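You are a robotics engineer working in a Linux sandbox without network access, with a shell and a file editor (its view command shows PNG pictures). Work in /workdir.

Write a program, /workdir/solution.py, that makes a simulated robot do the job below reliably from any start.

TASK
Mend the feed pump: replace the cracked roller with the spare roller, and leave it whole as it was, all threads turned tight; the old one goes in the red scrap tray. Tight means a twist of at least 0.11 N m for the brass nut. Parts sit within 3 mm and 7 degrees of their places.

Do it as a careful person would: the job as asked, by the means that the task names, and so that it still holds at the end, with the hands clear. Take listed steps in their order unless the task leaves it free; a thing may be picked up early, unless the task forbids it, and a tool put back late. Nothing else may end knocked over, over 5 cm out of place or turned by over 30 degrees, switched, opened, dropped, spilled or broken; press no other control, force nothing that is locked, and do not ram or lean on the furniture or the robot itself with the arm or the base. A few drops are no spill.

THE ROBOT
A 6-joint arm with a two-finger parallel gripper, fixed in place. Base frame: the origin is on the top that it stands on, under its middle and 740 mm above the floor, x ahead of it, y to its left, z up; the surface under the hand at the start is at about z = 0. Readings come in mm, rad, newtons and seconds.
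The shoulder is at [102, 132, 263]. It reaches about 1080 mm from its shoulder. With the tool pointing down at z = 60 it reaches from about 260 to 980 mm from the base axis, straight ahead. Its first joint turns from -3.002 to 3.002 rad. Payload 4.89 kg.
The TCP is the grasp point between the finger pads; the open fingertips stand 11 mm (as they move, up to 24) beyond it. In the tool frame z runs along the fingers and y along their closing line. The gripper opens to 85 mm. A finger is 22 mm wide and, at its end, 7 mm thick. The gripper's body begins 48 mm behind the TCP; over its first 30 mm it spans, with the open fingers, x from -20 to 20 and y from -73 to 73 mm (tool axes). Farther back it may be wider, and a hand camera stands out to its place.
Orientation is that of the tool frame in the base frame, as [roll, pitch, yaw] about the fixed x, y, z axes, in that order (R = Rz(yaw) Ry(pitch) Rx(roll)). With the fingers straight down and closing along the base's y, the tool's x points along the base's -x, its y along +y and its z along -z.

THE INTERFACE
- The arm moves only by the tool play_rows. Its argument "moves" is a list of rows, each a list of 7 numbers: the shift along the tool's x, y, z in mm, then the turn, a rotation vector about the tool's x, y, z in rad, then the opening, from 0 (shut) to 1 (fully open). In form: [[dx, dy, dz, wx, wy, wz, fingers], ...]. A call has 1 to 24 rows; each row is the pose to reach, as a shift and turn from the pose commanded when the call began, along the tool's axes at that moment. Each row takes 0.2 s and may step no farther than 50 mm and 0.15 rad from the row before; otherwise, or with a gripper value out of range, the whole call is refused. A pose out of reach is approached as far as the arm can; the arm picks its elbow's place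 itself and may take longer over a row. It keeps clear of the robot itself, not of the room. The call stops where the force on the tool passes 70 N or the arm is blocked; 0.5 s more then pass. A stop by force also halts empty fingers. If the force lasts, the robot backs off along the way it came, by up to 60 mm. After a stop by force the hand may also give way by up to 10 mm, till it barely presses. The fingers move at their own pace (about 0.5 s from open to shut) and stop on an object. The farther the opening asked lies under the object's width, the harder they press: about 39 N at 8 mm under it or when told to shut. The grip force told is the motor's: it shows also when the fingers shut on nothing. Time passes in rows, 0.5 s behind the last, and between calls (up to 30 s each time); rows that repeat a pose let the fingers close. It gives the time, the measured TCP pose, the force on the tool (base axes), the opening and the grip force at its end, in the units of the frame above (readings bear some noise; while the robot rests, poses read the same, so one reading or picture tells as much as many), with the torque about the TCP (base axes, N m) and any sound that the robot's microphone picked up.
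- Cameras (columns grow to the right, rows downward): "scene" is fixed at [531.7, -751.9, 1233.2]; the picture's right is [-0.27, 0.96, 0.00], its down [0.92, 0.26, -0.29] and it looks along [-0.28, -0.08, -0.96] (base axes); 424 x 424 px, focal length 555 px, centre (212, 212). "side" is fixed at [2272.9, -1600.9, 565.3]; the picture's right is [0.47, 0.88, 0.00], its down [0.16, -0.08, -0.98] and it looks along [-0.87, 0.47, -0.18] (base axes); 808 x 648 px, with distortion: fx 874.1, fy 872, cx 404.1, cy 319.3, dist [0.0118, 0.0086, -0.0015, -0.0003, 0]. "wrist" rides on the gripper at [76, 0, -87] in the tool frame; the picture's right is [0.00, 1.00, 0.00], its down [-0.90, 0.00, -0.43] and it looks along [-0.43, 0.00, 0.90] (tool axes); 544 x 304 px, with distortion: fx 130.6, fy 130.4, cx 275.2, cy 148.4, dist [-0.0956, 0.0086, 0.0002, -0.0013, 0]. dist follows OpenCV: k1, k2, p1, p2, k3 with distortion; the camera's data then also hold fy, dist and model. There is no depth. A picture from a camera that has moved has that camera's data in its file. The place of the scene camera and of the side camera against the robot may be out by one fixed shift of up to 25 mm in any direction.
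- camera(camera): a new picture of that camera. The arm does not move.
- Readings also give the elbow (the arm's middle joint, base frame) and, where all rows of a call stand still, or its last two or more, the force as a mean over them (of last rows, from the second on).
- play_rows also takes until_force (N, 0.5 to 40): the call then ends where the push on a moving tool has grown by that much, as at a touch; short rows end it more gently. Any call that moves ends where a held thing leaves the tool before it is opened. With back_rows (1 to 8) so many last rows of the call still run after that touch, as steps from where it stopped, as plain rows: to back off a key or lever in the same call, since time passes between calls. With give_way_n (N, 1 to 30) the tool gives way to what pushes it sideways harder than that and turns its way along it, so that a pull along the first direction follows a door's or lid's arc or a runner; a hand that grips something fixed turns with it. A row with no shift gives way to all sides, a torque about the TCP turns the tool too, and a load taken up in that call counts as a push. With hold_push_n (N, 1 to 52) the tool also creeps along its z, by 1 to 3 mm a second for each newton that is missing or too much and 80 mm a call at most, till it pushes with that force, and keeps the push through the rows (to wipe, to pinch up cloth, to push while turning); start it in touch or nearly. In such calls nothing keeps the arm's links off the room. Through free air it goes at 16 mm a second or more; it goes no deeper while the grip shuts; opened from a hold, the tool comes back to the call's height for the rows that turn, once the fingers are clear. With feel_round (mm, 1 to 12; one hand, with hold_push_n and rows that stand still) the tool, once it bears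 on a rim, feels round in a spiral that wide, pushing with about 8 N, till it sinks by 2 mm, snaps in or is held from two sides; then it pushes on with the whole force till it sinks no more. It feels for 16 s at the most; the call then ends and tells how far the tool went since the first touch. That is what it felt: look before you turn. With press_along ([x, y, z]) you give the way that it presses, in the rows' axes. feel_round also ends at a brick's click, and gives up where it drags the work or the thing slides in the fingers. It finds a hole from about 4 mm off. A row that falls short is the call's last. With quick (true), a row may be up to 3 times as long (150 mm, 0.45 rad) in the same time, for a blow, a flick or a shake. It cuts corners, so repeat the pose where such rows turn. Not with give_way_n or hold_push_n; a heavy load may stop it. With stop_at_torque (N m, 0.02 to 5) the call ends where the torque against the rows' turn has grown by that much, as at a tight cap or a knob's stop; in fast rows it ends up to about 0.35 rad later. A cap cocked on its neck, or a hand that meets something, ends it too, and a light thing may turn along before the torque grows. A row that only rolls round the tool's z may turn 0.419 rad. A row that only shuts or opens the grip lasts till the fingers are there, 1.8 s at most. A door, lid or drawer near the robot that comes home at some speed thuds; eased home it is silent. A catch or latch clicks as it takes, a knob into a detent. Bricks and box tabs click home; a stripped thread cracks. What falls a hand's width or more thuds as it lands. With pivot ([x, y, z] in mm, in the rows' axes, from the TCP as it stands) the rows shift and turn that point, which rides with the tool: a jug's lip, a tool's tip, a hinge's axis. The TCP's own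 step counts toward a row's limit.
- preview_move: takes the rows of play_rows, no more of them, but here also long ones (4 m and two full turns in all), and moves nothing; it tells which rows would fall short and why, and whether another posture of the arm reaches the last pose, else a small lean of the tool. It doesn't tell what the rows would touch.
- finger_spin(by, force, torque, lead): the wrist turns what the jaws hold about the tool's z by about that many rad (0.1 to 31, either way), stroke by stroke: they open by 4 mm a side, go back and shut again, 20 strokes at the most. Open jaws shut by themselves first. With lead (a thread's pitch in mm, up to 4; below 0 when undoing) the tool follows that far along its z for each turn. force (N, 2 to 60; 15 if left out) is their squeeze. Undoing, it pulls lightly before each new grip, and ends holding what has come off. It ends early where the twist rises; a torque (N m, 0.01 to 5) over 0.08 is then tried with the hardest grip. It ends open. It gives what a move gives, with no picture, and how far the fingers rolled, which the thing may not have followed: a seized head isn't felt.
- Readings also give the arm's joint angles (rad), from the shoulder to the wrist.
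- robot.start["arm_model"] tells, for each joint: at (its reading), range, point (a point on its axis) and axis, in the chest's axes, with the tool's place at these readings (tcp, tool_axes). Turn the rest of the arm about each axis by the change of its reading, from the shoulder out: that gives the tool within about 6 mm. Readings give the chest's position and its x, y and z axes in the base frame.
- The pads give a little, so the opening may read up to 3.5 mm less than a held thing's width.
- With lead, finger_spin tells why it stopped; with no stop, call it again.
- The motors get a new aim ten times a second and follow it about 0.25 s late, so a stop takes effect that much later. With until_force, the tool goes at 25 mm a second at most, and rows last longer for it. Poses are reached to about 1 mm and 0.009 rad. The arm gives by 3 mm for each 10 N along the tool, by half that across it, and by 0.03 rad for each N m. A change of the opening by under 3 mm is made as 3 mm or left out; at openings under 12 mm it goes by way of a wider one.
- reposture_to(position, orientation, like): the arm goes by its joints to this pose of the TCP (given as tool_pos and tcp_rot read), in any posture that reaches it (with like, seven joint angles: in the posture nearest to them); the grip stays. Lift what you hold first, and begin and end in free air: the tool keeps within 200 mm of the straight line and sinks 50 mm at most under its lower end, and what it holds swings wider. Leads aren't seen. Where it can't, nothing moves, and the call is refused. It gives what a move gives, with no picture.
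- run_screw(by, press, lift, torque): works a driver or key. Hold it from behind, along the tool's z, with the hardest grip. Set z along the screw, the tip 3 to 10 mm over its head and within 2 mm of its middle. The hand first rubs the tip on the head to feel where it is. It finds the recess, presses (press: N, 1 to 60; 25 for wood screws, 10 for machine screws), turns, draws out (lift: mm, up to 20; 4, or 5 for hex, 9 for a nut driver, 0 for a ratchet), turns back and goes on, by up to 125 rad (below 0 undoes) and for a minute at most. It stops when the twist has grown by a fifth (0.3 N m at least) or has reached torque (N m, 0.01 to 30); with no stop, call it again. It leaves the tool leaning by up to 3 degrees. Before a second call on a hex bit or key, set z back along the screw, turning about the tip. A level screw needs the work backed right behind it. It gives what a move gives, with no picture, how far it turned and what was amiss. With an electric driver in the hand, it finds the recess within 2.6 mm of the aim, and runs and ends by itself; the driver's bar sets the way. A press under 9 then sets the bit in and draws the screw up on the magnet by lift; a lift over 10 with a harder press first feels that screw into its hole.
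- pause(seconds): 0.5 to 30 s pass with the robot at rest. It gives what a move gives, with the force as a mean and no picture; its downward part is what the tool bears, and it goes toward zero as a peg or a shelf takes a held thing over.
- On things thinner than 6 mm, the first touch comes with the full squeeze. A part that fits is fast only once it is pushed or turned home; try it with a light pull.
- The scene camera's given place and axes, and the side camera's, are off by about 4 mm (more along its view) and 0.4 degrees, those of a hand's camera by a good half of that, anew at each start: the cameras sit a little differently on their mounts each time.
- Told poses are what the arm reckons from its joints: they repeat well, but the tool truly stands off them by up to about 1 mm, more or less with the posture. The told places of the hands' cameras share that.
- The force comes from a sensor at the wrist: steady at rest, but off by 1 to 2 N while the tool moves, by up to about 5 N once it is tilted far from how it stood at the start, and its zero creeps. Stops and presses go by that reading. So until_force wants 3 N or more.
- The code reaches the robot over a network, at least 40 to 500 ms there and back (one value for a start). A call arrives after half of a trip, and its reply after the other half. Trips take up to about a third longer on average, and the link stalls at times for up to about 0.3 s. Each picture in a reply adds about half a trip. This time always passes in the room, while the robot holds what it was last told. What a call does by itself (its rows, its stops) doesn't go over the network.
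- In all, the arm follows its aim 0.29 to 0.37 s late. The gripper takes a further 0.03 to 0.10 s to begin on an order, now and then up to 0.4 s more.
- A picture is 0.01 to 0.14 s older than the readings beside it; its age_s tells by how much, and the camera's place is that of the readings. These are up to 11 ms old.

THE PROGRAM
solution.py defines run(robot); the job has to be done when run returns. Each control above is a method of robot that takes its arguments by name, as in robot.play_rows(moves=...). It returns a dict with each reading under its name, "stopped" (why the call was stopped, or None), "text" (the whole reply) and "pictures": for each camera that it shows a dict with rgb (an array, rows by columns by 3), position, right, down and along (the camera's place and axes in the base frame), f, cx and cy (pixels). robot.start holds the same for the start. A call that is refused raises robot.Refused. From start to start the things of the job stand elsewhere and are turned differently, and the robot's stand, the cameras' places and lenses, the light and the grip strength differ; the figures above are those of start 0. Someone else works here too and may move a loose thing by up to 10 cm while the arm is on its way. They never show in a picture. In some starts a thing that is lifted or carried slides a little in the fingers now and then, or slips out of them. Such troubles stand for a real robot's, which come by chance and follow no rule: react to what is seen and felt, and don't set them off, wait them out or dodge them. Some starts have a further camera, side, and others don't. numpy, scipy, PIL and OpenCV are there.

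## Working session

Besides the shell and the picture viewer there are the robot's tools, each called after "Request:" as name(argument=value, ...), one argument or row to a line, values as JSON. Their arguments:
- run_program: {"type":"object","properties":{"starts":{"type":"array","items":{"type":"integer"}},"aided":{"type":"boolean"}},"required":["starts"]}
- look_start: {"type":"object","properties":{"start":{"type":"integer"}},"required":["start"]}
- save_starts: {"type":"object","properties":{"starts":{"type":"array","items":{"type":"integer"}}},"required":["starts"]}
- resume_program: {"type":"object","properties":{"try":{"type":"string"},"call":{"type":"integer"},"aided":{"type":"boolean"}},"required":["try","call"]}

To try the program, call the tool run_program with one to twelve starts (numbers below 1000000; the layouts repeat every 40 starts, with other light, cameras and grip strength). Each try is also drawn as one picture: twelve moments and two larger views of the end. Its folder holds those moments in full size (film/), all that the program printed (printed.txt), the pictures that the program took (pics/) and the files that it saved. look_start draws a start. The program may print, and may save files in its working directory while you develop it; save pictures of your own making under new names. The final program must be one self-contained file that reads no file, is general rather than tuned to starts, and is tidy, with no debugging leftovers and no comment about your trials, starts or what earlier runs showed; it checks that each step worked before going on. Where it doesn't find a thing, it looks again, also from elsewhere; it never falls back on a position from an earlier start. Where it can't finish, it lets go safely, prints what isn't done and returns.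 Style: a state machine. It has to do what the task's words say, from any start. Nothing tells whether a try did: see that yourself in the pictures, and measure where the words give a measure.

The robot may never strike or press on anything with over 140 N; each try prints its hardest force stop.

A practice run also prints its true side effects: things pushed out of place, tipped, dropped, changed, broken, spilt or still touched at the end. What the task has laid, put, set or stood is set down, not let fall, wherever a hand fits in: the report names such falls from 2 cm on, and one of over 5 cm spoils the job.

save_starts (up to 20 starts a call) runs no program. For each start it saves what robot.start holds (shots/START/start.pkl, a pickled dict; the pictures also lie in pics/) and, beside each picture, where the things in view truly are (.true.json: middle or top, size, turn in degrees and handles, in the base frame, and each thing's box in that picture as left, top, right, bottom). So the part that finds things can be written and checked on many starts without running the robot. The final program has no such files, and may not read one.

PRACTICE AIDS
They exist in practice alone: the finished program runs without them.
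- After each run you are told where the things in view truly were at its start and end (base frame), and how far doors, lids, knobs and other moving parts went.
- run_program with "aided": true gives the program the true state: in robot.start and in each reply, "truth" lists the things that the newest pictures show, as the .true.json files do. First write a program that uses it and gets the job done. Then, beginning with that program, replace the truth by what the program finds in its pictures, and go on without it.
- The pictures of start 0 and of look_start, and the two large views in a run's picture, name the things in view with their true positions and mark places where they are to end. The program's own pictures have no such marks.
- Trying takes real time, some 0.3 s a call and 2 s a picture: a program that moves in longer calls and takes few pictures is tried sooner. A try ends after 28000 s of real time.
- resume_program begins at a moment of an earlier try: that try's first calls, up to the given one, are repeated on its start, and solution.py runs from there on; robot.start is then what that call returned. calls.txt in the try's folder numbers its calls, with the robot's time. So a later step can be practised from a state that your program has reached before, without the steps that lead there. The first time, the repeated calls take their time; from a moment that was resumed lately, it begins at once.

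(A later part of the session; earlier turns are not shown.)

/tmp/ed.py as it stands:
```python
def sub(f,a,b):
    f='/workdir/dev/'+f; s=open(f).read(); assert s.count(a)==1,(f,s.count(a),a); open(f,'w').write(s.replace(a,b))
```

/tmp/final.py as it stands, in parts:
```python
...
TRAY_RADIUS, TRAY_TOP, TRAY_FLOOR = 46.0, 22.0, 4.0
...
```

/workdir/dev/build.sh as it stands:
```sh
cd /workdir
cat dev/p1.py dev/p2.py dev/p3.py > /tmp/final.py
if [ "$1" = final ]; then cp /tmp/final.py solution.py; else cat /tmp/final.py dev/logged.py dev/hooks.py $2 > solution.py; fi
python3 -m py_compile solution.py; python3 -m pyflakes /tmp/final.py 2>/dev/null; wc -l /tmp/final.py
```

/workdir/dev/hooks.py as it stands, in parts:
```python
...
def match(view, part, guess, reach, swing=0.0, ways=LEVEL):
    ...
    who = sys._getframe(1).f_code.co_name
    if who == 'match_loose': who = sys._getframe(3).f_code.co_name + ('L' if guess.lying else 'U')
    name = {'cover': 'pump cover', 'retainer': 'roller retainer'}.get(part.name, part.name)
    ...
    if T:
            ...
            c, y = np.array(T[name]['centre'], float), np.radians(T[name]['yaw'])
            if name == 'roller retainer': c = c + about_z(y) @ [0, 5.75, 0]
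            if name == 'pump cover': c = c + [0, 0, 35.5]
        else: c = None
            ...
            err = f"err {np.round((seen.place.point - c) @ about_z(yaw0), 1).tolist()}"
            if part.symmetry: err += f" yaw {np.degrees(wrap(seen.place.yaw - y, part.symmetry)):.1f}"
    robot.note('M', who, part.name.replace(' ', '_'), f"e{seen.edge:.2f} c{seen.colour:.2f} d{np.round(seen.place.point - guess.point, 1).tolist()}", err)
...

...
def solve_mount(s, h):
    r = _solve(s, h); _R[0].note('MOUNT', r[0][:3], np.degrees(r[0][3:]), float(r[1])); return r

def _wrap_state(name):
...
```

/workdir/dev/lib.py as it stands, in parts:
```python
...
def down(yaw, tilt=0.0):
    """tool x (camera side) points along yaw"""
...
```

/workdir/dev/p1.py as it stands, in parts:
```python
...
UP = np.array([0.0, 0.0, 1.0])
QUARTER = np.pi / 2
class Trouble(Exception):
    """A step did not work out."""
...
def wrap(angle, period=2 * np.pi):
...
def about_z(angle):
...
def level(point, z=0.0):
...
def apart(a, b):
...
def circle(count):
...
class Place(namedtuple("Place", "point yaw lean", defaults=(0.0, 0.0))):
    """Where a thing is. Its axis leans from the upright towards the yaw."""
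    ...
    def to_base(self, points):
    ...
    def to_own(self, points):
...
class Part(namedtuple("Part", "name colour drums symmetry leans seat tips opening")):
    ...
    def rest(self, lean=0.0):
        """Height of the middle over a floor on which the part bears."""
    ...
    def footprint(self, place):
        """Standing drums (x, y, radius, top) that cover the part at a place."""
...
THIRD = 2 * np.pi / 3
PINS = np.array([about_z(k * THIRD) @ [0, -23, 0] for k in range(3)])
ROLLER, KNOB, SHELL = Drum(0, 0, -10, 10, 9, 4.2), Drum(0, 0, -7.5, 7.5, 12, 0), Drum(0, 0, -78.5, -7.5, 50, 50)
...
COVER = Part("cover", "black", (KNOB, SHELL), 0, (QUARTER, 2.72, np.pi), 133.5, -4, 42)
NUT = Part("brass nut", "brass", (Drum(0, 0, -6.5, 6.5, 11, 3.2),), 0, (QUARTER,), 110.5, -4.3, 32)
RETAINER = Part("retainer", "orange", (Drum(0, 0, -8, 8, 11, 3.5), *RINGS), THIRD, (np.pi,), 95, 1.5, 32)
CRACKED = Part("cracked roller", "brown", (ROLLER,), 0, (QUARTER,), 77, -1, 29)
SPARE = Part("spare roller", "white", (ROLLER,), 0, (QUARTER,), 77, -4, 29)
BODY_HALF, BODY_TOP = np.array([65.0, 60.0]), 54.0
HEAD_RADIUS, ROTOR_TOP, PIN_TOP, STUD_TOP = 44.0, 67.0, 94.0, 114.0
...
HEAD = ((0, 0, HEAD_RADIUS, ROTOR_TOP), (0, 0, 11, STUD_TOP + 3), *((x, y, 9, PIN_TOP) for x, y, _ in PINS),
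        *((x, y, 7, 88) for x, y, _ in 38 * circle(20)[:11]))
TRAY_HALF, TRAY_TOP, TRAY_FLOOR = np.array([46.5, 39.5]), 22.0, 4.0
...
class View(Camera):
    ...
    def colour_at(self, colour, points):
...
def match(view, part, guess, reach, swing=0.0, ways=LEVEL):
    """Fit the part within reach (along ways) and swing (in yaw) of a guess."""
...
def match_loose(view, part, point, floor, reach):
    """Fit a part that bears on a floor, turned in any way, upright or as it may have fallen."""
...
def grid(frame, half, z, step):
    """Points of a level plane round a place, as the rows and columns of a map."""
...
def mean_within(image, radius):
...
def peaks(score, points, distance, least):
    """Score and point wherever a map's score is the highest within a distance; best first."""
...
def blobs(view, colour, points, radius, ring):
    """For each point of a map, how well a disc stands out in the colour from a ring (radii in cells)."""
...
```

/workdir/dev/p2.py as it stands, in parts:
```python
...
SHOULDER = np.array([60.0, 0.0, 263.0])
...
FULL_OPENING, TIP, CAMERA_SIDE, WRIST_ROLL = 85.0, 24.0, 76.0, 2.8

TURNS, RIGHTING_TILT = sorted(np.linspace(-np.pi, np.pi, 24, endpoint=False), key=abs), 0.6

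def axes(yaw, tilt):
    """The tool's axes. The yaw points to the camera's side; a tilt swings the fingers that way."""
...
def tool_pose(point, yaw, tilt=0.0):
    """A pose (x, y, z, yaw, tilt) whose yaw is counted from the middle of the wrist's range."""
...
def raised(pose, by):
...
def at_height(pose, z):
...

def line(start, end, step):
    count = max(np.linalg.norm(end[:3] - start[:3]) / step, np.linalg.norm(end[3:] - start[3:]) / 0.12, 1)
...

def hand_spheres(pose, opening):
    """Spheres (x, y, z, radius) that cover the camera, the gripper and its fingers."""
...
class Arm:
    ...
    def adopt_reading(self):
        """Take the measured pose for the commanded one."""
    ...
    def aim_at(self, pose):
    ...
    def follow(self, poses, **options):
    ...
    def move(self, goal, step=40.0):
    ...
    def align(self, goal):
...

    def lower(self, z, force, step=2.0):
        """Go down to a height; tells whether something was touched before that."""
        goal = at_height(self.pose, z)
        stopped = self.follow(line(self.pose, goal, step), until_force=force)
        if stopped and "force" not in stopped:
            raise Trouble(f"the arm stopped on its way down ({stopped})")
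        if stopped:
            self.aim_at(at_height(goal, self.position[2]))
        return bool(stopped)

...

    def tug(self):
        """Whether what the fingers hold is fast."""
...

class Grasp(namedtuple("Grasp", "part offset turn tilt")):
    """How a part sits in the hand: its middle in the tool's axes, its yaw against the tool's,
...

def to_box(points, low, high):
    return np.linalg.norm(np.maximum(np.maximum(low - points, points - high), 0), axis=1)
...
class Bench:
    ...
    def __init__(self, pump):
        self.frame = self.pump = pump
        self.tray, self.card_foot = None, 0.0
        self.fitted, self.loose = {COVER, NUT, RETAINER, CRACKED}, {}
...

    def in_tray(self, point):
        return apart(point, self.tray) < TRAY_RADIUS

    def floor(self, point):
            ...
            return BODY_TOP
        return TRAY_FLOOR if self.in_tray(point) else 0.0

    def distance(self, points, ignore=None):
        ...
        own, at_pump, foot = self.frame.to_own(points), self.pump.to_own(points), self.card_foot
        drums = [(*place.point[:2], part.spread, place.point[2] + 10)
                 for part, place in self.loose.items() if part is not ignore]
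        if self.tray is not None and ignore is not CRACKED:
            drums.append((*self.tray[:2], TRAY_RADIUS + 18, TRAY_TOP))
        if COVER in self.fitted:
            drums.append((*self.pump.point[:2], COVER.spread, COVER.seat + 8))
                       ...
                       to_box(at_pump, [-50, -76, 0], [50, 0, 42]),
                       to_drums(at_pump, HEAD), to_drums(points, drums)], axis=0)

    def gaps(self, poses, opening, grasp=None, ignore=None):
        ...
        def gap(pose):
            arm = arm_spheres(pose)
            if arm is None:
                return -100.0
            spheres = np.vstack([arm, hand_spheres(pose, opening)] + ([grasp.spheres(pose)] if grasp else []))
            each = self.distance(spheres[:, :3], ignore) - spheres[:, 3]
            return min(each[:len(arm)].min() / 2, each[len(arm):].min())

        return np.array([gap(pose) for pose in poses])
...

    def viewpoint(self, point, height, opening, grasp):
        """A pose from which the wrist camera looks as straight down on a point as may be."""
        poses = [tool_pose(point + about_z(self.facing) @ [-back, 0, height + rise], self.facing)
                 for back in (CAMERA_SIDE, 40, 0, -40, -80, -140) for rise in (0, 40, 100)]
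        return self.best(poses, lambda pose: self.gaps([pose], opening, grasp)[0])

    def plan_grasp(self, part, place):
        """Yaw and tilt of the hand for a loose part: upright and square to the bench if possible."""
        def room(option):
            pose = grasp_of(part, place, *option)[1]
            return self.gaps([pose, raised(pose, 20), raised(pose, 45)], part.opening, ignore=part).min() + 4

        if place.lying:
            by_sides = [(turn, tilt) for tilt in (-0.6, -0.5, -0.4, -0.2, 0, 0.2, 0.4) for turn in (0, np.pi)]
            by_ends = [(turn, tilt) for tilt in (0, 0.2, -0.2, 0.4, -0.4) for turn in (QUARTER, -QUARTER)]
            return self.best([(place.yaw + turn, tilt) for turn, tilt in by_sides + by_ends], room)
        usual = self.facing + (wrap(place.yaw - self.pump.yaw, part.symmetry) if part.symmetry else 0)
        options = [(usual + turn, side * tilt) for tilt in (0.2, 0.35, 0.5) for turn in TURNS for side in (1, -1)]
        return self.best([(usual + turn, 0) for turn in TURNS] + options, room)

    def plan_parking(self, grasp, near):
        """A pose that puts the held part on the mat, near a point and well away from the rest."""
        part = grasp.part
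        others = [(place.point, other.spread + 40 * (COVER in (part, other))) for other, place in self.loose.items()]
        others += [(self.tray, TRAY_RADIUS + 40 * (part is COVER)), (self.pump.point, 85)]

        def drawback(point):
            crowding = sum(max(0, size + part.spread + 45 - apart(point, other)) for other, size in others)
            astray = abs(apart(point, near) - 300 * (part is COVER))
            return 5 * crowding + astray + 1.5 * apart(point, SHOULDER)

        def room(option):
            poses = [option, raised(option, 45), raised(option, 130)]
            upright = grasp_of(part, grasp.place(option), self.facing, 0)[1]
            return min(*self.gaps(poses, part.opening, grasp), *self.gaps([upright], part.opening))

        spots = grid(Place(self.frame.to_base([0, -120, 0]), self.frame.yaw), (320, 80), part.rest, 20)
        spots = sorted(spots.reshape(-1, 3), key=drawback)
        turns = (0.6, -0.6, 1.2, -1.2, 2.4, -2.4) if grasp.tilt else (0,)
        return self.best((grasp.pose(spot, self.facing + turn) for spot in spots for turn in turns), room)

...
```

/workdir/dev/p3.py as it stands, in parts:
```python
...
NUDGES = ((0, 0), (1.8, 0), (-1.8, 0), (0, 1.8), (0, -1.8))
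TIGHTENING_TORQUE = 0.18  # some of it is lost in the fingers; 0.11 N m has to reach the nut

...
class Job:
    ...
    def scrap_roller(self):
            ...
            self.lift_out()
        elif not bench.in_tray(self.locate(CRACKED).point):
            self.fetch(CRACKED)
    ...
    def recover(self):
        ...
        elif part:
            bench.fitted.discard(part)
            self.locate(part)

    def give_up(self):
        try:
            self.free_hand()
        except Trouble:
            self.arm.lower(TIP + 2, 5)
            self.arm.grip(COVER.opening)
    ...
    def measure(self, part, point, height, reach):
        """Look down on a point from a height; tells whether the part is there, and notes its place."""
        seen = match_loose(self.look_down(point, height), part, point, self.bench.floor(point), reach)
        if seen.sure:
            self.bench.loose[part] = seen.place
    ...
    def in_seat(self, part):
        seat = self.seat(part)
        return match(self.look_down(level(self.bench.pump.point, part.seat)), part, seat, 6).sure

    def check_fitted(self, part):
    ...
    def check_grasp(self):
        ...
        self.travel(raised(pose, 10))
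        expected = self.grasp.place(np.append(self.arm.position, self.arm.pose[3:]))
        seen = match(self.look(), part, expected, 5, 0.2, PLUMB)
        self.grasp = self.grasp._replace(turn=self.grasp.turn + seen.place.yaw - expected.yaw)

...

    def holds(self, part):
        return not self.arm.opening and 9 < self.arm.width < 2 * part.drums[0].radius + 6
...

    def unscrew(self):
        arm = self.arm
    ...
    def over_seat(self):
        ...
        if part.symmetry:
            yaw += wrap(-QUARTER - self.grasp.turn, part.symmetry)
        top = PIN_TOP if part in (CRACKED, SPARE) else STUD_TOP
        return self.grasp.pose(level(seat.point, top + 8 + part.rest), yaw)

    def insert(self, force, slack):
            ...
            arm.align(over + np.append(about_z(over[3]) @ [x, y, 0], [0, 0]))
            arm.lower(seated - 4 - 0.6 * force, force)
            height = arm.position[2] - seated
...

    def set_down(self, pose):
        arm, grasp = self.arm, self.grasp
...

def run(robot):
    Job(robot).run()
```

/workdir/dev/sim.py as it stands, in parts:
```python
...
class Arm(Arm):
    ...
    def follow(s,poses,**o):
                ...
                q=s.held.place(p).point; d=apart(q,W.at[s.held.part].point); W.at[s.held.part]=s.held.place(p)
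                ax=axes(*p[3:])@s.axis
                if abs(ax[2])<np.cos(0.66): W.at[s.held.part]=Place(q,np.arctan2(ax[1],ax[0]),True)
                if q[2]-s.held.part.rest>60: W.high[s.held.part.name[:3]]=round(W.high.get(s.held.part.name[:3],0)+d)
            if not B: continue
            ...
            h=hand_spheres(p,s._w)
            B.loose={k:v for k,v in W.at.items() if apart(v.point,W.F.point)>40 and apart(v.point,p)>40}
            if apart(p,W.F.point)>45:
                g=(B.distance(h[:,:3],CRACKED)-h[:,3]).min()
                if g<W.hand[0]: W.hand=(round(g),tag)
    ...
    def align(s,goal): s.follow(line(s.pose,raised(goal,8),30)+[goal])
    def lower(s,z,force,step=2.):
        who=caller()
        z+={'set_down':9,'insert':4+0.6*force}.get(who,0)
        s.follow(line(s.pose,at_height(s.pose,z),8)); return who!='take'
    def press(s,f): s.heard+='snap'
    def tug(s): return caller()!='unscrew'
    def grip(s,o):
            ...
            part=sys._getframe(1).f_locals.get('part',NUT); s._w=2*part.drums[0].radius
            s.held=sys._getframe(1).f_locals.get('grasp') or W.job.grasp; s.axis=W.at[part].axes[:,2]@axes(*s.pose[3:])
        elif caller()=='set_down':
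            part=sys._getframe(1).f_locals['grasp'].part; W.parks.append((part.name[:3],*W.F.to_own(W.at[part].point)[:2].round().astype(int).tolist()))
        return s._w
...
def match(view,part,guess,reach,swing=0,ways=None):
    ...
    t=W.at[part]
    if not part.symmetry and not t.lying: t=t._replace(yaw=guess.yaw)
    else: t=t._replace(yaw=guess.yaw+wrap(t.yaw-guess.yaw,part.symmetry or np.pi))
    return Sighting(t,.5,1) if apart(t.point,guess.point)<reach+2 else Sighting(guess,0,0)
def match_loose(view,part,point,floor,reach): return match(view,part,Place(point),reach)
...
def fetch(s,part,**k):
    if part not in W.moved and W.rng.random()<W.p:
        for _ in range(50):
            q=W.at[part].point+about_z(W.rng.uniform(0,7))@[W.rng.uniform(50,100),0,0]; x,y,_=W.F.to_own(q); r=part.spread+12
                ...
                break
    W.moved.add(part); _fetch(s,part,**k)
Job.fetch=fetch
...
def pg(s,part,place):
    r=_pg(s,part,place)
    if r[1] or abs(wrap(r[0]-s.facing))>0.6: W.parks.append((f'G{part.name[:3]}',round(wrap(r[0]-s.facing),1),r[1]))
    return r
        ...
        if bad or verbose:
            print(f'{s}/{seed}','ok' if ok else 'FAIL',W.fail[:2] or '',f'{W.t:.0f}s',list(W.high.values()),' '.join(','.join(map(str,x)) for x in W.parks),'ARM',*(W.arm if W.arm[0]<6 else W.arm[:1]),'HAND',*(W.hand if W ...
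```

```bash
cd /workdir; cat > /tmp/e1.py <<'EOF'
exec(open('/tmp/ed.py').read())
s=open('/workdir/dev/p2.py').read()
a=s.index('class Grasp('); b=s.index('def to_box(')
s=s[:a]+'''class Grasp(namedtuple("Grasp", "part offset axes tilt")):
    """How a part sits in the hand (its middle and its axes, told in the tool's axes), and the
    tilt of the hand at which it is to be set down."""

    lean = property(lambda self: np.arccos(np.clip(axes(0, self.tilt)[2] @ self.axes[:, 2], -1, 1)))

    def pose(self, point, yaw):
        """The pose, with this yaw of the tool, that sets the part's middle down at a point."""
        return tool_pose(point - axes(yaw, self.tilt) @ self.offset, yaw, self.tilt)

    def place(self, pose):
        tool = axes(*pose[3:])
        x, y, z = (tool @ self.axes).T
        return Place(pose[:3] + tool @ self.offset, np.arctan2(-y[0], y[1]), np.arctan2(-x[2], z[2]))

    def spheres(self, pose):
        rim, body = (self.part.spread - 9) * circle(12), self.part.drums[-1]
        rims = np.vstack([rim + z * UP for z in (body.low + 9, max(body.low + 9, body.high - 9))])
        return np.column_stack([pose[:3] + (self.offset + rims @ self.axes.T) @ axes(*pose[3:]).T, np.full(24, 9.0)])


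def grasp_of(part, place, yaw, tilt=0.0, swing=0.0):
    """A grasp of the part at its place, and the pose in which it is made. The hand's tilt is to
    change by swing on the way."""
    tool = axes(yaw, tilt)
    own = tool.T @ place.axes
    if place.lean > QUARTER:  # upside down: by the cover's rim, or by a ring of the retainer
        handle = [0, SHELL.radius - 1, SHELL.low + 10] if part is COVER else PINS[0] - 4.5 * UP
        offset = [0, 0, TIP - 4] - own @ handle
    elif place.lean and part is not COVER:
        offset = np.array([0, 0, TIP - 2])
    else:
        up = own[:, 2]
        offset = [-6 * np.sign(up[0]), 0, TIP] - (part.tips + 5 * abs(up[0])) * up
    return Grasp(part, offset, own, tilt + swing), tool_pose(place.point - tool @ offset, yaw, tilt)


def righting_grasps(part, place):
    """Grasps of a fallen part, best first. The hand takes it leaning one way and sets it down
    leaning the other way, so that it tips a quarter turn nearer to the upright. Where there is
    no room for that, a small part is only moved."""
    turns = {COVER: TURNS if place.lean == np.pi else [0], RETAINER: [0, THIRD, -THIRD]}.get(part, [0, np.pi])
    alike = [place._replace(yaw=place.yaw + turn) for turn in turns]
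    for tilt, same in itertools.product((-0.6, 0.7, -0.45, 0.85), alike):
        yaw = same.yaw + np.pi * (tilt > 0) - QUARTER * (part is RETAINER)
        yield grasp_of(part, same, yaw, tilt, -SWING * np.sign(tilt))
    if place.lean == QUARTER and part is not COVER:
        for tilt, turn in itertools.product((0, 0.2, -0.2, 0.4, -0.4, 0.6), (0, np.pi, QUARTER, -QUARTER)):
            yield grasp_of(part, place, place.yaw + turn, tilt, -tilt)


'''+s[b:]
open('/workdir/dev/p2.py','w').write(s)
sub('p2.py','''TURNS, RIGHTING_TILT = sorted(np.linspace(-np.pi, np.pi, 24, endpoint=False), key=abs), 0.6''','''TURNS, SWING = sorted(np.linspace(-np.pi, np.pi, 24, endpoint=False), key=abs), 1.3''')
sub('p2.py','''def line(start''','''def drawn_back(pose, by):
    return pose - np.append(by * axes(*pose[3:])[:, 2], [0, 0])


def line(start''')
sub('p2.py','''    def lower(self, z, force, step=2.0):
        """Go down to a height; tells whether something was touched before that."""
        goal = at_height(self.pose, z)
        stopped = self.follow(line(self.pose, goal, step), until_force=force)
''','''    def lower(self, goal, force, step=2.0):
        """Go down to a pose; tells whether something was touched before that."""
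        start = self.pose
        stopped = self.follow(line(start, goal, step), until_force=force)
''')
sub('p2.py','''            self.aim_at(at_height(goal, self.position[2]))
''','''            self.aim_at(start + (goal - start) * (self.position[2] - start[2]) / (goal[2] - start[2]))
''')
sub('p2.py','''    def tug(self):''','''    def drag(self, by, force):
        """Push down while the leaning hand backs off along the floor."""
        back = np.append(level(drawn_back(self.pose, 1) - self.pose), [0, 0])
        self.follow(line(self.pose, self.pose + by * back / np.linalg.norm(back), 2),
                    hold_push_n=force, press_along=(-UP @ self.rotation).tolist())
        self.adopt_reading()

    def tug(self):''')
sub('p2.py','''    def in_tray(self, point):
        return apart(point, self.tray) < TRAY_RADIUS
''','''    def past_tray(self, points):
        """How far points lie outside the tray's walls, as seen from above."""
        return (abs((points - self.tray) @ self.frame.axes)[..., :2] - TRAY_HALF).max(-1)
''')
sub('p2.py','''TRAY_FLOOR if self.in_tray(point) else 0.0''','''TRAY_FLOOR if self.past_tray(point) < 0 else 0.0''')
sub('p2.py','''        drums = [(*place.point[:2], part.spread, place.point[2] + 10)
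                 for part, place in self.loose.items() if part is not ignore]
        if self.tray is not None and ignore is not CRACKED:
            drums.append((*self.tray[:2], TRAY_RADIUS + 18, TRAY_TOP))
        if COVER in self.fitted:''','''        drums = [drum for part, place in self.loose.items() if part is not ignore for drum in part.footprint(place)]
        if COVER in self.fitted:''')
sub('p2.py','''                       to_drums(at_pump, HEAD), to_drums(points, drums)], axis=0)''','''                       np.hypot(self.past_tray(points), np.maximum(points[:, 2] - TRAY_TOP, 0)),
                       to_drums(at_pump, HEAD), to_drums(points, drums)], axis=0)''')
sub('p2.py','''        self.tray, self.card_foot = None, 0.0''','''        self.tray, self.card_foot = pump.point, 0.0  # both are measured from high above''')
sub('p2.py','''            if arm is None:
                return -100.0
            spheres = np.vstack([arm, hand_spheres(pose, opening)] + ([grasp.spheres(pose)] if grasp else []))
''','''            if arm is None:
                return -100.0
            spheres = np.vstack([arm, hand_spheres(pose, opening)] + ([grasp.spheres(pose)] if grasp else []))
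            if (spheres[:, 2] - spheres[:, 3]).min() < -4:
                return -100.0
''')
s=open('/workdir/dev/p2.py').read()
a=s.index('    def viewpoint(')
s=s[:a]+'''    def viewpoint(self, point, height, opening, grasp):
        """A pose from which the wrist camera looks as straight down on a point as may be. For a
        point far from the robot the hand turns aside, so as not to hide it."""
        def pose(aside, turn, rise):
            eye, yaw = point + about_z(self.facing) @ [aside, 0, height + rise], self.facing + turn
            return tool_pose(eye - about_z(yaw) @ [CAMERA_SIDE, 0, 0], yaw)

        stands = [(0, 0), (36, 0), (CAMERA_SIDE, 0), *itertools.product((50, 100, 150, 220), (1.6, -1.6))]
        poses = [pose(*stand, rise) for stand in stands for rise in (0, 40, 100)]
        return self.best(poses, lambda pose: self.gaps([pose], opening, grasp)[0])

    def plan_grasp(self, part, place):
        """A grasp of a loose part, and its pose: upright and square to the bench if possible."""
        def room(option):
            poses = [raised(option[1], 20), *(drawn_back(option[1], by) for by in (0, 20, 45))]
            return self.gaps(poses, part.opening, ignore=part).min() + 4

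        if place.lean:
            return self.best(righting_grasps(part, place), room)
        usual = self.facing + (wrap(place.yaw - self.pump.yaw, part.symmetry) if part.symmetry else 0)
        leaning = [(turn, side * tilt) for tilt in (0.2, 0.35, 0.5, 0.65) for turn in TURNS for side in (1, -1)]
        options = [(turn, 0) for turn in TURNS] + leaning
        return self.best((grasp_of(part, place, usual + turn, tilt) for turn, tilt in options), room)

    def plan_parking(self, grasp, near):
        """A pose that puts the held part on the mat, near a point and well away from the rest."""
        part = grasp.part
        others = [(place.point, other.spread + 40 * (COVER in (part, other))) for other, place in self.loose.items()]
        others += [(self.tray, TRAY_HALF[0] + 40 * (part is COVER)), (self.pump.point, 85)]

        def drawback(point):
            crowding = sum(max(0, size + part.spread + 45 - apart(point, other)) for other, size in others)
            astray = abs(apart(point, near) - 300 * (part is COVER))
            return 5 * crowding + astray + 1.5 * apart(point, SHOULDER)

        def room(pose):
            """The hand also has to get away, and to come back for the part."""
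            upright = Place(grasp.place(pose).point)
            back = grasp_of(part, upright, self.facing)[1] if grasp.lean < 1 else pose * [1, 1, 1, 1, -1]
            return min(*self.gaps([pose, raised(pose, 45), raised(pose, 130)], part.opening, grasp),
                       *self.gaps([drawn_back(pose, 50), back], part.opening))

        spots = grid(Place(self.frame.to_base([0, -120, 0]), self.frame.yaw), (320, 80), part.rest(grasp.lean), 20)
        spots = sorted(spots.reshape(-1, 3), key=drawback)
        turns = (0.6, -0.6, 1.2, -1.2, 2.4, -2.4) if grasp.tilt or grasp.lean > 1 else (0,)
        return self.best((grasp.pose(spot, self.facing + turn) for spot in spots for turn in turns), room)

    def plan_scrapping(self, grasp):
        """A pose that puts the held part in the tray; the hand may lean away from the cards."""
        spot = self.tray + about_z(self.frame.yaw) @ [-10, -14, TRAY_FLOOR + grasp.part.rest()]
        poses = [grasp._replace(tilt=tilt).pose(spot, self.facing) for tilt in np.arange(0, 0.36, 0.05)]
        return self.best(poses, lambda pose: self.gaps([pose], grasp.part.opening)[0] + 4)

    def likely_spots(self, view, part, hand):
        """Where on the mat, in the tray or on the pump the picture shows the part's colour; best first."""
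        def free(point):
            x, y, _ = self.frame.to_own(point)
            sight = np.linspace(point, view.eye, 40)[2:-4]
            past_hand = np.linalg.norm(sight[:, None] - hand[2:, :3], axis=2) > hand[2:, 3]
            known = any(apart(point, place.point) < other.spread + 6 for other, place in self.loose.items())
            return (y < (self.card_foot + 15 if x < -60 else 95) and not known and past_hand.all()
                    and self.distance(sight).min() > 0)

        knob, found = part.drums[0], []
        radii = knob.radius / 2, (part.spread + knob.radius) / 2 + 3
        for lean in (0, *part.leans):
            height = part.rest(lean) + knob.high / 2
            mat = grid(Place(self.frame.to_base([0, -130, 0]), self.frame.yaw), (480, 230), height, 2)
            ground = mean_within(view.colour_at("mat", mat) + view.colour_at("red", mat), 14)
            for points, weight in ((mat, ground), (grid(self.pump, BODY_HALF, BODY_TOP + 6 + height, 2), 0.6)):
                found += peaks(blobs(view, part.colour, points, *radii) * weight, points, 15, 0.05)
        spots = []
        for _, point in sorted(found, key=lambda peak: -peak[0]):
            if all(apart(point, other) > 6 for other in spots) and free(point):
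                spots.append(point)
        return spots
'''
open('/workdir/dev/p2.py','w').write(s)

# ---- p3
sub('p3.py','''        elif not bench.in_tray(self.locate(CRACKED).point):''','''        elif bench.past_tray(self.locate(CRACKED).point) > 0:''')
sub('p3.py','''        if not bench.in_tray(self.locate(CRACKED).point):''','''        if bench.past_tray(self.locate(CRACKED).point) > 0:''')
sub('p3.py','''            bench.fitted.discard(part)
            self.locate(part)
''','''            bench.fitted.discard(part)
            if bench.floor(self.locate(part).point) >= BODY_TOP:
                self.pick_up(part)
                self.park(ROUGH)
''')
sub('p3.py','''            self.arm.lower(TIP + 2, 5)''','''            self.arm.lower(at_height(self.arm.pose, TIP + 2), 5)''')
sub('p3.py','''TIGHTENING_TORQUE =''','''FINE, ROUGH = 10.0, 28.0  # how far a part's height may be out, before and after a mishap
TIGHTENING_TORQUE =''')
sub('p3.py','''        seen = match_loose(self.look_down(point, height), part, point, self.bench.floor(point), reach)
''','''        floor = self.bench.floor(point)
        seen = match_loose(self.look_down(level(point, floor + part.rest()), height), part, point, floor, reach)
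''')
sub('p3.py','''        seat = self.seat(part)
        return match(self.look_down(level(self.bench.pump.point, part.seat)), part, seat, 6).sure
''','''        view = self.look_down(level(self.bench.pump.point, part.seat), 40 + part.rest() / 2)
        return match(view, part, self.seat(part), 6).sure
''')
sub('p3.py','''        self.grasp = self.grasp._replace(turn=self.grasp.turn + seen.place.yaw - expected.yaw)''','''        self.grasp = self.grasp._replace(axes=self.grasp.axes @ about_z(seen.place.yaw - expected.yaw))''')
sub('p3.py','''        expected = self.grasp.place(np.append(self.arm.position, self.arm.pose[3:]))
''','''        expected = self.grasp.place(np.append(self.arm.position, self.arm.pose[3:]))._replace(lean=0.0)
''')
s=open('/workdir/dev/p3.py').read()
a=s.index('    def holds('); b=s.index('    def unscrew(')
s=s[:a]+'''    def holds(self, grasp):
        """The cover's rim is too thin to be told from nothing."""
        least = -1 if grasp.part is COVER and grasp.lean > 1 else 9
        return not self.arm.opening and least < self.arm.width < 2 * grasp.part.drums[0].radius + 6

    def take(self, part, place, plan=None, slack=0.0):
        """Grip a part, after a last look from just above it; the fingers may end short by slack."""
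        arm = self.arm
        grasp, pose = plan or grasp_of(part, place, place.yaw + QUARTER)
        arm.grip(part.opening)
        self.travel(above_head(pose) if part in self.bench.fitted else drawn_back(pose, 32 + slack))
        if not slack:
            seen = match(self.look(), part, place, 6)
            if not seen.sure or apart(seen.place.point, place.point) > 5:
                raise Trouble(f"the {part.name} is no longer where it was seen")
        arm.align(drawn_back(pose, 18 + slack))
        if arm.lower(pose, 6, 3) and arm.pose[2] > pose[2] + slack:
            raise Trouble(f"the fingers met something on their way to the {part.name}")
        arm.grip(0)
        if not self.holds(grasp):
            raise Trouble(f"the fingers did not close on the {part.name}")
        self.grasp = grasp

    def pick_up(self, part):
        """Lift a loose part from where it was just measured; tells whether it stood well there."""
        bench, place = self.bench, self.bench.loose[part]
        awkward = place.lean or bench.floor(place.point) >= BODY_TOP
        self.take(part, place, bench.plan_grasp(part, place), FINE if place.lean else ROUGH if awkward else 0)
        del bench.loose[part]
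        self.arm.move(raised(self.arm.pose, 20), 10)
        return not awkward

    def fetch(self, part, slant=0.0):
        """Pick up a loose part. If it has fallen over, lies on the pump or takes more than this
        slant of the hand, it is first stood where it is easier to get at."""
        self.in_doubt = part
        self.locate(part)
        for _ in range(5):
            if self.pick_up(part) and 0 <= self.grasp.tilt <= slant or part is CRACKED:
                return
            self.park(ROUGH)
        raise Trouble(f"the {part.name} cannot be taken from above")

'''+s[b:]
a=s.index('    def set_down('); b=s.index('def run(robot)')
s=s[:a]+'''    def set_down(self, pose, doubt=FINE):
        """Lower the held part till it bears, and let go. A retainer that comes down on its edge
        is first drawn over towards its underside."""
        arm, grasp = self.arm, self.grasp
        self.travel(raised(pose, doubt + 10))
        arm.move(raised(pose, doubt), 10)
        touched = arm.lower(raised(pose, -doubt), 4, 1.5)
        if touched and grasp.part is RETAINER and grasp.lean > 1:
            arm.drag(36, 10)
        self.bench.loose[grasp.part], self.grasp = grasp.place(arm.pose), None
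        arm.grip(grasp.part.opening)
        arm.move(drawn_back(arm.pose, doubt + 22), 12)
        if not touched:
            raise Trouble(f"the {grasp.part.name} was not felt to touch down")

    def park(self, doubt=FINE):
        part = self.grasp.part
        self.set_down(self.bench.plan_parking(self.grasp, self.arm.pose), doubt)
        self.locate(part)

    def free_hand(self):
        """Leave what is fast in the pump, set down what is loose, and rise."""
        arm, grasp = self.arm, self.grasp
        arm.adopt_reading()
        if grasp and self.holds(grasp) and grasp.part not in self.bench.fitted:
            if apart(arm.pose, self.bench.pump.point) < HEAD_RADIUS:
                arm.move(at_height(arm.pose, max(arm.pose[2], self.over_seat()[2] + 10)), 6)
            self.set_down(self.bench.plan_parking(grasp, arm.pose), ROUGH)
        else:
            self.grasp = None
            if not arm.opening:
                arm.grip(max(arm.width + 10, SPARE.opening))
            if self.bench and apart(arm.pose, self.bench.pump.point) < HEAD_RADIUS:
                arm.move(above_head(arm.pose), 12)
            elif arm.pose[2] < 110:
                arm.move(drawn_back(arm.pose, 32), 12)


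'''+s[b:]
open('/workdir/dev/p3.py','w').write(s)
sub('p3.py','''            yaw += wrap(-QUARTER - self.grasp.turn, part.symmetry)''','''            yaw += wrap(seat.yaw - self.grasp.place(self.grasp.pose(seat.point, yaw)).yaw, part.symmetry)''')
sub('p3.py','''top + 8 + part.rest), yaw)''','''top + 8 + part.rest()), yaw)''')
sub('p3.py','''            arm.lower(seated - 4 - 0.6 * force, force)''','''            arm.lower(at_height(arm.pose, seated - 4 - 0.6 * force), force)''')
EOF
python3 /tmp/e1.py && sh dev/build.sh
```

```text
1308 /tmp/final.py
```

```bash
cd /workdir; cat > /tmp/e2.py <<'EOF'
exec(open('/tmp/ed.py').read())
sub('sim.py','''                ax=axes(*p[3:])@s.axis
                if abs(ax[2])<np.cos(0.66): W.at[s.held.part]=Place(q,np.arctan2(ax[1],ax[0]),True)
                if q[2]-s.held.part.rest>60''','''                if q[2]-s.held.part.rest()>60''')
sub('sim.py','''B.distance(h[:,:3],CRACKED)''','''B.distance(h[:,:3])''')
sub('sim.py','''if apart(v.point,W.F.point)>40 and apart(v.point,p)>40}''','''if apart(v.point,W.F.point)>40 and apart(v.point,p)>(40 if k is not COVER else 90)}''')
sub('sim.py','''    def lower(s,z,force,step=2.):
        who=caller()
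        z+={'set_down':9,'insert':4+0.6*force}.get(who,0)
        s.follow(line(s.pose,at_height(s.pose,z),8)); return who!='take'
''','''    def lower(s,goal,force,step=2.):
        who=caller()
        goal=raised(goal,{'set_down':sys._getframe(1).f_locals.get('doubt'),'insert':4+0.6*force}.get(who,0))
        s.follow(line(s.pose,goal,8)); return who!='take'
    def drag(s,by,f): s.dragged=True
''')
sub('sim.py','''s.axis=W.at[part].axes[:,2]@axes(*s.pose[3:])''','''s.dragged=False''')
sub('sim.py','''            part=sys._getframe(1).f_locals['grasp'].part; W.parks.append((part.name[:3],*W.F.to_own(W.at[part].point)[:2].round().astype(int).tolist()))''','''            g=sys._getframe(1).f_locals['grasp']; part=g.part; ax=(axes(*s.pose[3:])@g.axes)[:,2]; lean=np.arccos(np.clip(ax[2],-1,1)); q=W.at[part]
            if part in (SPARE,CRACKED,NUT): lean=QUARTER*(min(lean,np.pi-lean)>0.66)
            elif part is COVER: lean=0 if lean<0.8 else QUARTER if lean<1.95 else np.pi
            else: lean=0 if lean<1.1 or s.dragged else np.pi
            W.at[part]=Place(level(q.point,W.job.bench.floor(q.point)+part.rest(lean)),np.arctan2(ax[1],ax[0]) if lean else q.yaw,lean)
            W.parks.append((part.name[:3],*W.F.to_own(W.at[part].point)[:2].round().astype(int).tolist(),*(['L'] if lean else [])))''')
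sub('sim.py','''    if not part.symmetry and not t.lying: t=t._replace(yaw=guess.yaw)
    else: t=t._replace(yaw=guess.yaw+wrap(t.yaw-guess.yaw,part.symmetry or np.pi))
''','''    if t.lean<0.01: t=t._replace(lean=0.0)
    if not part.symmetry and not t.lean: t=t._replace(yaw=guess.yaw)
    elif part.symmetry: t=t._replace(yaw=guess.yaw+wrap(t.yaw-guess.yaw,part.symmetry))
''')
s=open('/workdir/dev/sim.py').read()
a=s.index('        for _ in range(50):'); b=s.index('    W.moved.add(part)')
s=s[:a]+'''        for _ in range(200):
            if LYING:
                q=W.F.to_base([W.rng.normal(-50,130) if part is not COVER else W.rng.normal(-230,80),W.rng.normal(-40,90) if part is not COVER else W.rng.normal(-10,50),0]); lean=W.rng.choice(part.leans) if W.rng.random()<.7 else 0.
            else: q=W.at[part].point+about_z(W.rng.uniform(0,7))@[W.rng.uniform(50,100),0,0]; lean=0.
            pl=Place(level(q,part.rest(lean)),W.rng.uniform(0,6.28),lean); ok=True
            for fx,fy,r,top in part.footprint(pl):
                f=np.array([fx,fy,0]); x,y,_=W.F.to_own(f); r+=3 if LYING else 12
                ok&=bool(-320<y<(W.foot if x<-60 else 95)-r+(15 if LYING and part is COVER else 0) and (abs(x)>65+r or not -76-r<y<60+r) and apart(f,W.F.to_base([270,-5,0]))>60+r and all(apart(f,v.point)>r+k.spread for k,v in W.at.items() if k is not part))
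            if ok:
                x,y,_=W.F.to_own(q); W.at[part]=pl; W.parks.append(('MOVED',part.name[:3],int(x),int(y),*([round(lean,1),round(wrap(pl.yaw-W.F.yaw),1)] if lean else []))); break
'''+s[b:]
a=s.index('    if r[1] or abs('); b=s.index('    return r\nBench.plan_grasp')
s=s[:a]+'''    if r[1][4] or abs(wrap(r[1][3]-s.facing))>0.6: W.parks.append((f'G{part.name[:3]}',round(wrap(r[1][3]-s.facing),1),round(r[1][4],2)))
'''+s[b:]
s=s.replace("' '.join(','.join(map(str,x)) for x in W.parks)","' '.join(','.join(map(str,x)) for x in W.parks[max([0]+[i for i,x in enumerate(W.parks) if x[0]=='MOVED' and not verbose]):][:(99 if verbose else 7)])").replace(",list(W.high.values())","")
open('/workdir/dev/sim.py','w').write(s)
sub('hooks.py',"""('L' if guess.lying else 'U')""","""f'{guess.lean:.1f}'""")
sub('hooks.py',"""c = c + about_z(y) @ [0, 5.75, 0]""","""c = c + about_z(y) @ [0, 5.75, 0] * (T[name].get('tilt', 0) < 9)""")
sub('hooks.py',"""            if name == 'pump cover': c = c + [0, 0, 35.5]""","""            if name == 'pump cover': c = c + 35.5 * seen.place.axes[:, 2]""")
sub('hooks.py',"""            if part.symmetry: err +=""","""            if T.get(name, {}).get('tilt', 0) > 3: err += f" T{T[name]['tilt']}"
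            elif part.symmetry: err +=""")
EOF
python3 /tmp/e2.py; sh dev/build.sh; time python3 dev/sim.py 'range(0,40,4)' 0 '[0]' v 2>&1 | cut -c1-220
```

```text
1308 /tmp/final.py
0/0 ok  3s cov,-300,-40 bra,-80,-120 ret,40,-120 cra,260,-19 ARM 11 HAND 13  
4/0 ok  3s cov,-300,-60 bra,-140,-60 ret,160,-60 cra,260,-19 ARM 22 HAND 13  
8/0 ok  3s cov,-300,-40 bra,-140,-40 ret,-100,-120 cra,260,-19 Gspa,0.0,0.35 ARM 14 HAND 9  
12/0 ok  3s cov,-320,-140 bra,-140,-40 ret,160,-60 cra,260,-19 ARM 20 HAND 13  
16/0 ok  3s cov,-320,-40 bra,-100,-100 ret,160,-60 cra,260,-19 ARM 22 HAND 13  
20/0 ok  3s cov,-300,-40 bra,-140,-40 ret,-100,-120 cra,260,-19 Gspa,0.0,0.35 ARM 11 HAND 13  
24/0 ok  2s cov,-300,-40 bra,-140,-40 ret,-120,-120 cra,260,-19 ARM 17 HAND 13  
28/0 ok  3s cov,220,-180 bra,100,-100 ret,20,-160 cra,260,-19 Gspa,0.0,0.2 ARM 11 HAND 13  
32/0 ok  3s cov,-320,-40 bra,-140,-60 ret,160,-60 cra,260,-19 ARM 18 HAND 13  
36/0 ok  3s cov,-300,-40 bra,-140,-40 ret,-100,-120 cra,260,-19 Gspa,0.0,0.2 ARM 17 HAND 11  
real	0m30.018s
user	0m29.955s
sys	0m0.120s
```

```bash
cd /workdir; (LYING=1 timeout 560 python3 dev/sim.py 'range(0,40)' 0.3 '[1]' > /tmp/s1.txt 2>&1 &  LYING=1 timeout 560 python3 dev/sim.py 'range(0,40)' 0.3 '[2]' > /tmp/s2.txt 2>&1; wait); cut -c1-250 /tmp/s1.txt /tmp/s2.txt
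```

```text
0/1 FAIL  4s MOVED,bra,20,-126,1.6,-1.3 bra,-140,-40,L Gbra,-2.5,0.0 bra,-140,-40,L Gbra,0.6,0.0 bra,-140,-40,L Gbra,0.6,0.0 ARM 11 HAND 13  Could not screw the brass nut on tight: the brass nut cannot be taken 
2/1 FAIL ['plan_parking<park<fetch', 'plan_parking<free_hand<recover'] 17s MOVED,ret,-47,-220,3.1,3.1 Gret,-0.0,-0.45 ARM 23 HAND 7  
5/1 FAIL  5s MOVED,bra,-68,-146,1.6,-2.5 Gbra,2.2,0.0 bra,-140,-40,L Gbra,0.6,0.0 bra,-140,-40,L Gbra,0.6,0.0 bra,-140,-40,L ARM 17 HAND 13  Could not screw the brass nut on tight: the brass nut cannot be taken 
6/1 FAIL ['plan_parking<park<fetch', 'plan_parking<free_hand<recover'] 17s MOVED,ret,96,-65,3.1,-0.4 Gret,-1.4,-0.45 ARM 5 ('give_up/lower', [128, -60, 26], -1.4, -0.45) HAND 12  
12/1 FAIL ['route<travel<take', 'route<travel<take'] 13s MOVED,spa,238,-127,1.6,1.2 Gspa,-2.0,0.2 Gspa,-2.0,0.2 Gspa,-2.0,0.2 Gspa,-2.0,0.2 Gspa,-2.0,0.2 ARM 20 HAND 13  
13/1 FAIL ['plan_grasp<pg<pick_up', 'plan_grasp<pg<pick_up'] 2s MOVED,spa,70,-221,1.6,1.8 ARM 17 HAND 13  
16/1 FAIL ['plan_grasp<pg<pick_up', 'plan_grasp<pg<pick_up'] 5s MOVED,cov,-151,-60,2.7,-1.9 ARM 22 HAND 9  
17/1 FAIL ['plan_grasp<pg<pick_up', 'plan_grasp<pg<pick_up'] 4s MOVED,ret,-110,25,3.1,2.0 ARM 12 HAND 11  
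18/1 FAIL  4s MOVED,bra,-121,-2,1.6,3.0 Gbra,1.4,0.0 bra,-140,-40,L Gbra,0.6,0.0 bra,-140,-40,L Gbra,0.6,0.0 bra,-140,-40,L ARM 17 HAND 13  Could not screw the brass nut on tight: the brass nut cannot be taken 
20/1 FAIL ['plan_grasp<pg<pick_up', 'plan_grasp<pg<pick_up'] 4s MOVED,ret,227,-125,3.1,-2.1 ARM 11 HAND 13  
21/1 FAIL ['plan_grasp<pg<pick_up', 'plan_grasp<pg<pick_up'] 2s MOVED,ret,-16,-136,3.1,-1.3 ARM 11 HAND 13  
22/1 FAIL ['plan_parking<park<fetch', 'plan_parking<free_hand<recover'] 17s MOVED,ret,156,-146,3.1,2.2 Gret,1.1,-0.45 ARM 14 HAND 11  
23/1 FAIL ['plan_grasp<pg<pick_up', 'plan_grasp<pg<pick_up'] 3s MOVED,ret,117,-22,3.1,-1.2 ARM 23 HAND 13  
26/1 FAIL ['route<travel<set_down', 'route<travel<set_down'] 199s MOVED,spa,5,-176,1.6,3.0 Gspa,-0.1,-0.2 spa,-140,-40,L Gspa,2.2,-0.45 ARM 17 HAND 13  
30/1 FAIL ['plan_parking<park<fetch', 'plan_parking<free_hand<recover'] 16s MOVED,ret,-203,-143,3.1,2.1 Gret,-1.0,-0.45 ARM 9 HAND 8  
35/1 FAIL ['route<travel<set_down', 'route<travel<set_down'] 137s MOVED,ret,-72,-156,3.1,0.4 Gret,1.4,-0.6 ARM 14 HAND 8  
36/1 FAIL  4s MOVED,spa,-67,-157,1.6,1.1 Gspa,-2.0,0.2 spa,-180,-120,L Gspa,2.2,0.0 spa,-180,-120,L Gspa,0.6,0.0 spa,-180,-120,L ARM 17 HAND 13  Could not fit the spare roller: the spare roller cannot be taken from 
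37/1 FAIL ['route<travel<look_down', 'route<travel<look_down'] 5s MOVED,ret,-131,-39,3.1,1.4 Gret,2.5,-0.6 ret,-140,-100 ARM 22 HAND 12 ('FAR', ('give_up', [-80, -123, 181], 1.2, 0.7)) 
39/1 FAIL ['route<travel<look_down', 'route<travel<look_down'] 8s MOVED,bra,-171,0,1.6,-1.4 Gbra,-3.0,-0.45 bra,180,-40 ARM 7 HAND 11 ('FAR', ('give_up', [62, -86, 170], -1.2, 0.85)) 
0/2 FAIL  4s MOVED,bra,-243,-109,1.6,2.2 Gbra,0.7,0.0 bra,-140,-40,L Gbra,0.6,0.0 bra,-140,-40,L Gbra,0.6,0.0 bra,-140,-40,L ARM 11 HAND 13  Could not screw the brass nut on tight: the brass nut cannot be taken 
4/2 FAIL ['plan_grasp<pg<pick_up', 'plan_grasp<pg<pick_up'] 3s MOVED,cov,-225,-51,2.7,-1.8 ARM 22 HAND 13  
5/2 FAIL ['plan_parking<park<fetch', 'plan_parking<free_hand<recover'] 17s MOVED,ret,-79,-204,3.1,2.4 Gret,-0.7,-0.45 ARM 1 ('give_up/lower', [-58, -181, 26], -0.7, -0.45) HAND 13  
7/2 FAIL  8s MOVED,spa,45,-110,1.6,-2.1 spa,40,-120,L Gspa,-2.5,0.0 spa,40,-120,L Gspa,0.6,0.0 spa,40,-120,L Gspa,0.6,0.0 ARM 17 HAND 6  Could not fit the spare roller: the spare roller cannot be taken from 
9/2 FAIL ['route<travel<take'] 5s MOVED,spa,-96,-174,1.6,0.9 Gspa,-2.3,0.2 Gspa,-2.3,0.2 spa,-80,-120,L Gspa,2.2,0.0 spa,-80,-120,L Gspa,0.6,0.0 ARM 11 HAND 13  
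11/2 FAIL ['plan_grasp<pg<pick_up', 'plan_grasp<pg<pick_up'] 4s MOVED,bra,88,-248,1.6,-2.0 ARM 17 HAND 13 ('FAR', ('give_up', [12, -146, 166], -1.6, 0.0)) 
12/2 FAIL ['plan_grasp<pg<pick_up', 'plan_grasp<pg<pick_up'] 3s MOVED,ret,107,-12,3.1,0.1 ARM 20 HAND 13  
14/2 FAIL  8s MOVED,spa,209,-58,1.6,-1.5 Gspa,-1.5,0.2 spa,40,-120,L Gspa,0.6,0.0 spa,40,-120,L Gspa,0.6,0.0 spa,40,-120,L ARM 10 HAND 3  Could not fit the spare roller: the spare roller cannot be taken from 
19/2 FAIL ['route<travel<look_down', 'route<travel<look_down'] 7s MOVED,cov,-159,-20,1.6,-0.5 Gcov,-2.0,-0.6 cov,-320,-40 ARM 17 HAND 12  
20/2 FAIL ['plan_parking<park<fetch', 'plan_parking<free_hand<recover'] 20s MOVED,cov,-306,-104,3.1,-3.1 Gcov,-2.1,-0.6 ARM 11 HAND 11  
21/2 FAIL ['plan_parking<park<fetch', 'plan_parking<free_hand<recover'] 15s MOVED,ret,19,-201,3.1,-2.1 Gret,1.0,-0.45 ARM -1 ('give_up/lower', [-8, -185, 26], 1.0, -0.45) HAND 13  
24/2 FAIL ['plan_grasp<pg<pick_up', 'plan_grasp<pg<pick_up'] 3s MOVED,cov,-157,-44,1.6,-2.0 ARM 17 HAND 13  
25/2 FAIL ['plan_grasp<pg<pick_up', 'plan_grasp<pg<pick_up'] 3s MOVED,cov,-244,12,1.6,2.2 ARM 17 HAND 10  
27/2 FAIL ['plan_grasp<pg<pick_up', 'route<travel<look_down'] 3s MOVED,bra,145,-194,1.6,0.3 ARM 17 HAND 9 ('FAR', ('give_up', [222, -92, 168], 1.6, 0.0)) 
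28/2 FAIL ['plan_grasp<pg<pick_up', 'plan_grasp<pg<pick_up'] 4s MOVED,cov,-203,-23,2.7,-2.9 ARM 11 HAND 13  
29/2 FAIL  6s MOVED,bra,167,-161,1.6,2.4 Gbra,-2.3,0.2 bra,140,-60,L Gbra,-2.5,0.0 bra,140,-60,L Gbra,0.6,0.0 bra,140,-60,L ARM 18 HAND 13  Could not screw the brass nut on tight: the brass nut cannot be taken 
31/2 FAIL ['route<travel<look_down', 'route<travel<look_down'] 8s MOVED,bra,-42,-104,1.6,1.8 Gbra,0.3,0.2 bra,-140,-40,L Gbra,-2.5,-0.45 bra,180,-80 ARM 16 HAND 8 ('FAR', ('give_up', [62, -126, 170], -1.2, 0.85)) 
32/2 FAIL ['plan_grasp<pg<pick_up', 'plan_grasp<pg<pick_up'] 3s MOVED,cov,-388,4,2.7,2.5 ARM 18 HAND 13  
34/2 FAIL ['route<travel<set_down', 'route<travel<set_down'] 177s MOVED,bra,-153,38,1.6,-0.0 Gbra,-0.0,0.2 bra,-140,-40,L Gbra,2.2,-0.45 ARM 17 HAND 13  
35/2 FAIL ['plan_grasp<pg<pick_up', 'plan_grasp<pg<pick_up'] 3s MOVED,ret,128,-76,3.1,2.2 ARM 14 HAND 8  
37/2 FAIL ['route<travel<look_down', 'route<travel<look_down'] 13s MOVED,bra,191,8,1.6,-1.7 Gbra,3.0,-0.45 bra,180,-80 ARM 22 HAND 6  
39/2 FAIL  4s MOVED,spa,-196,45,1.6,0.6 Gspa,0.6,0.6 spa,-160,-100,L Gspa,-1.0,0.0 spa,-160,-100,L Gspa,0.6,0.0 spa,-160,-100,L ARM 17 HAND 2 ('fit_roller/fetch/fetch/pick_up/take/lower', [-189, 35, 27], 0.6, 0.6)  Could not fit the spare roller: the
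```

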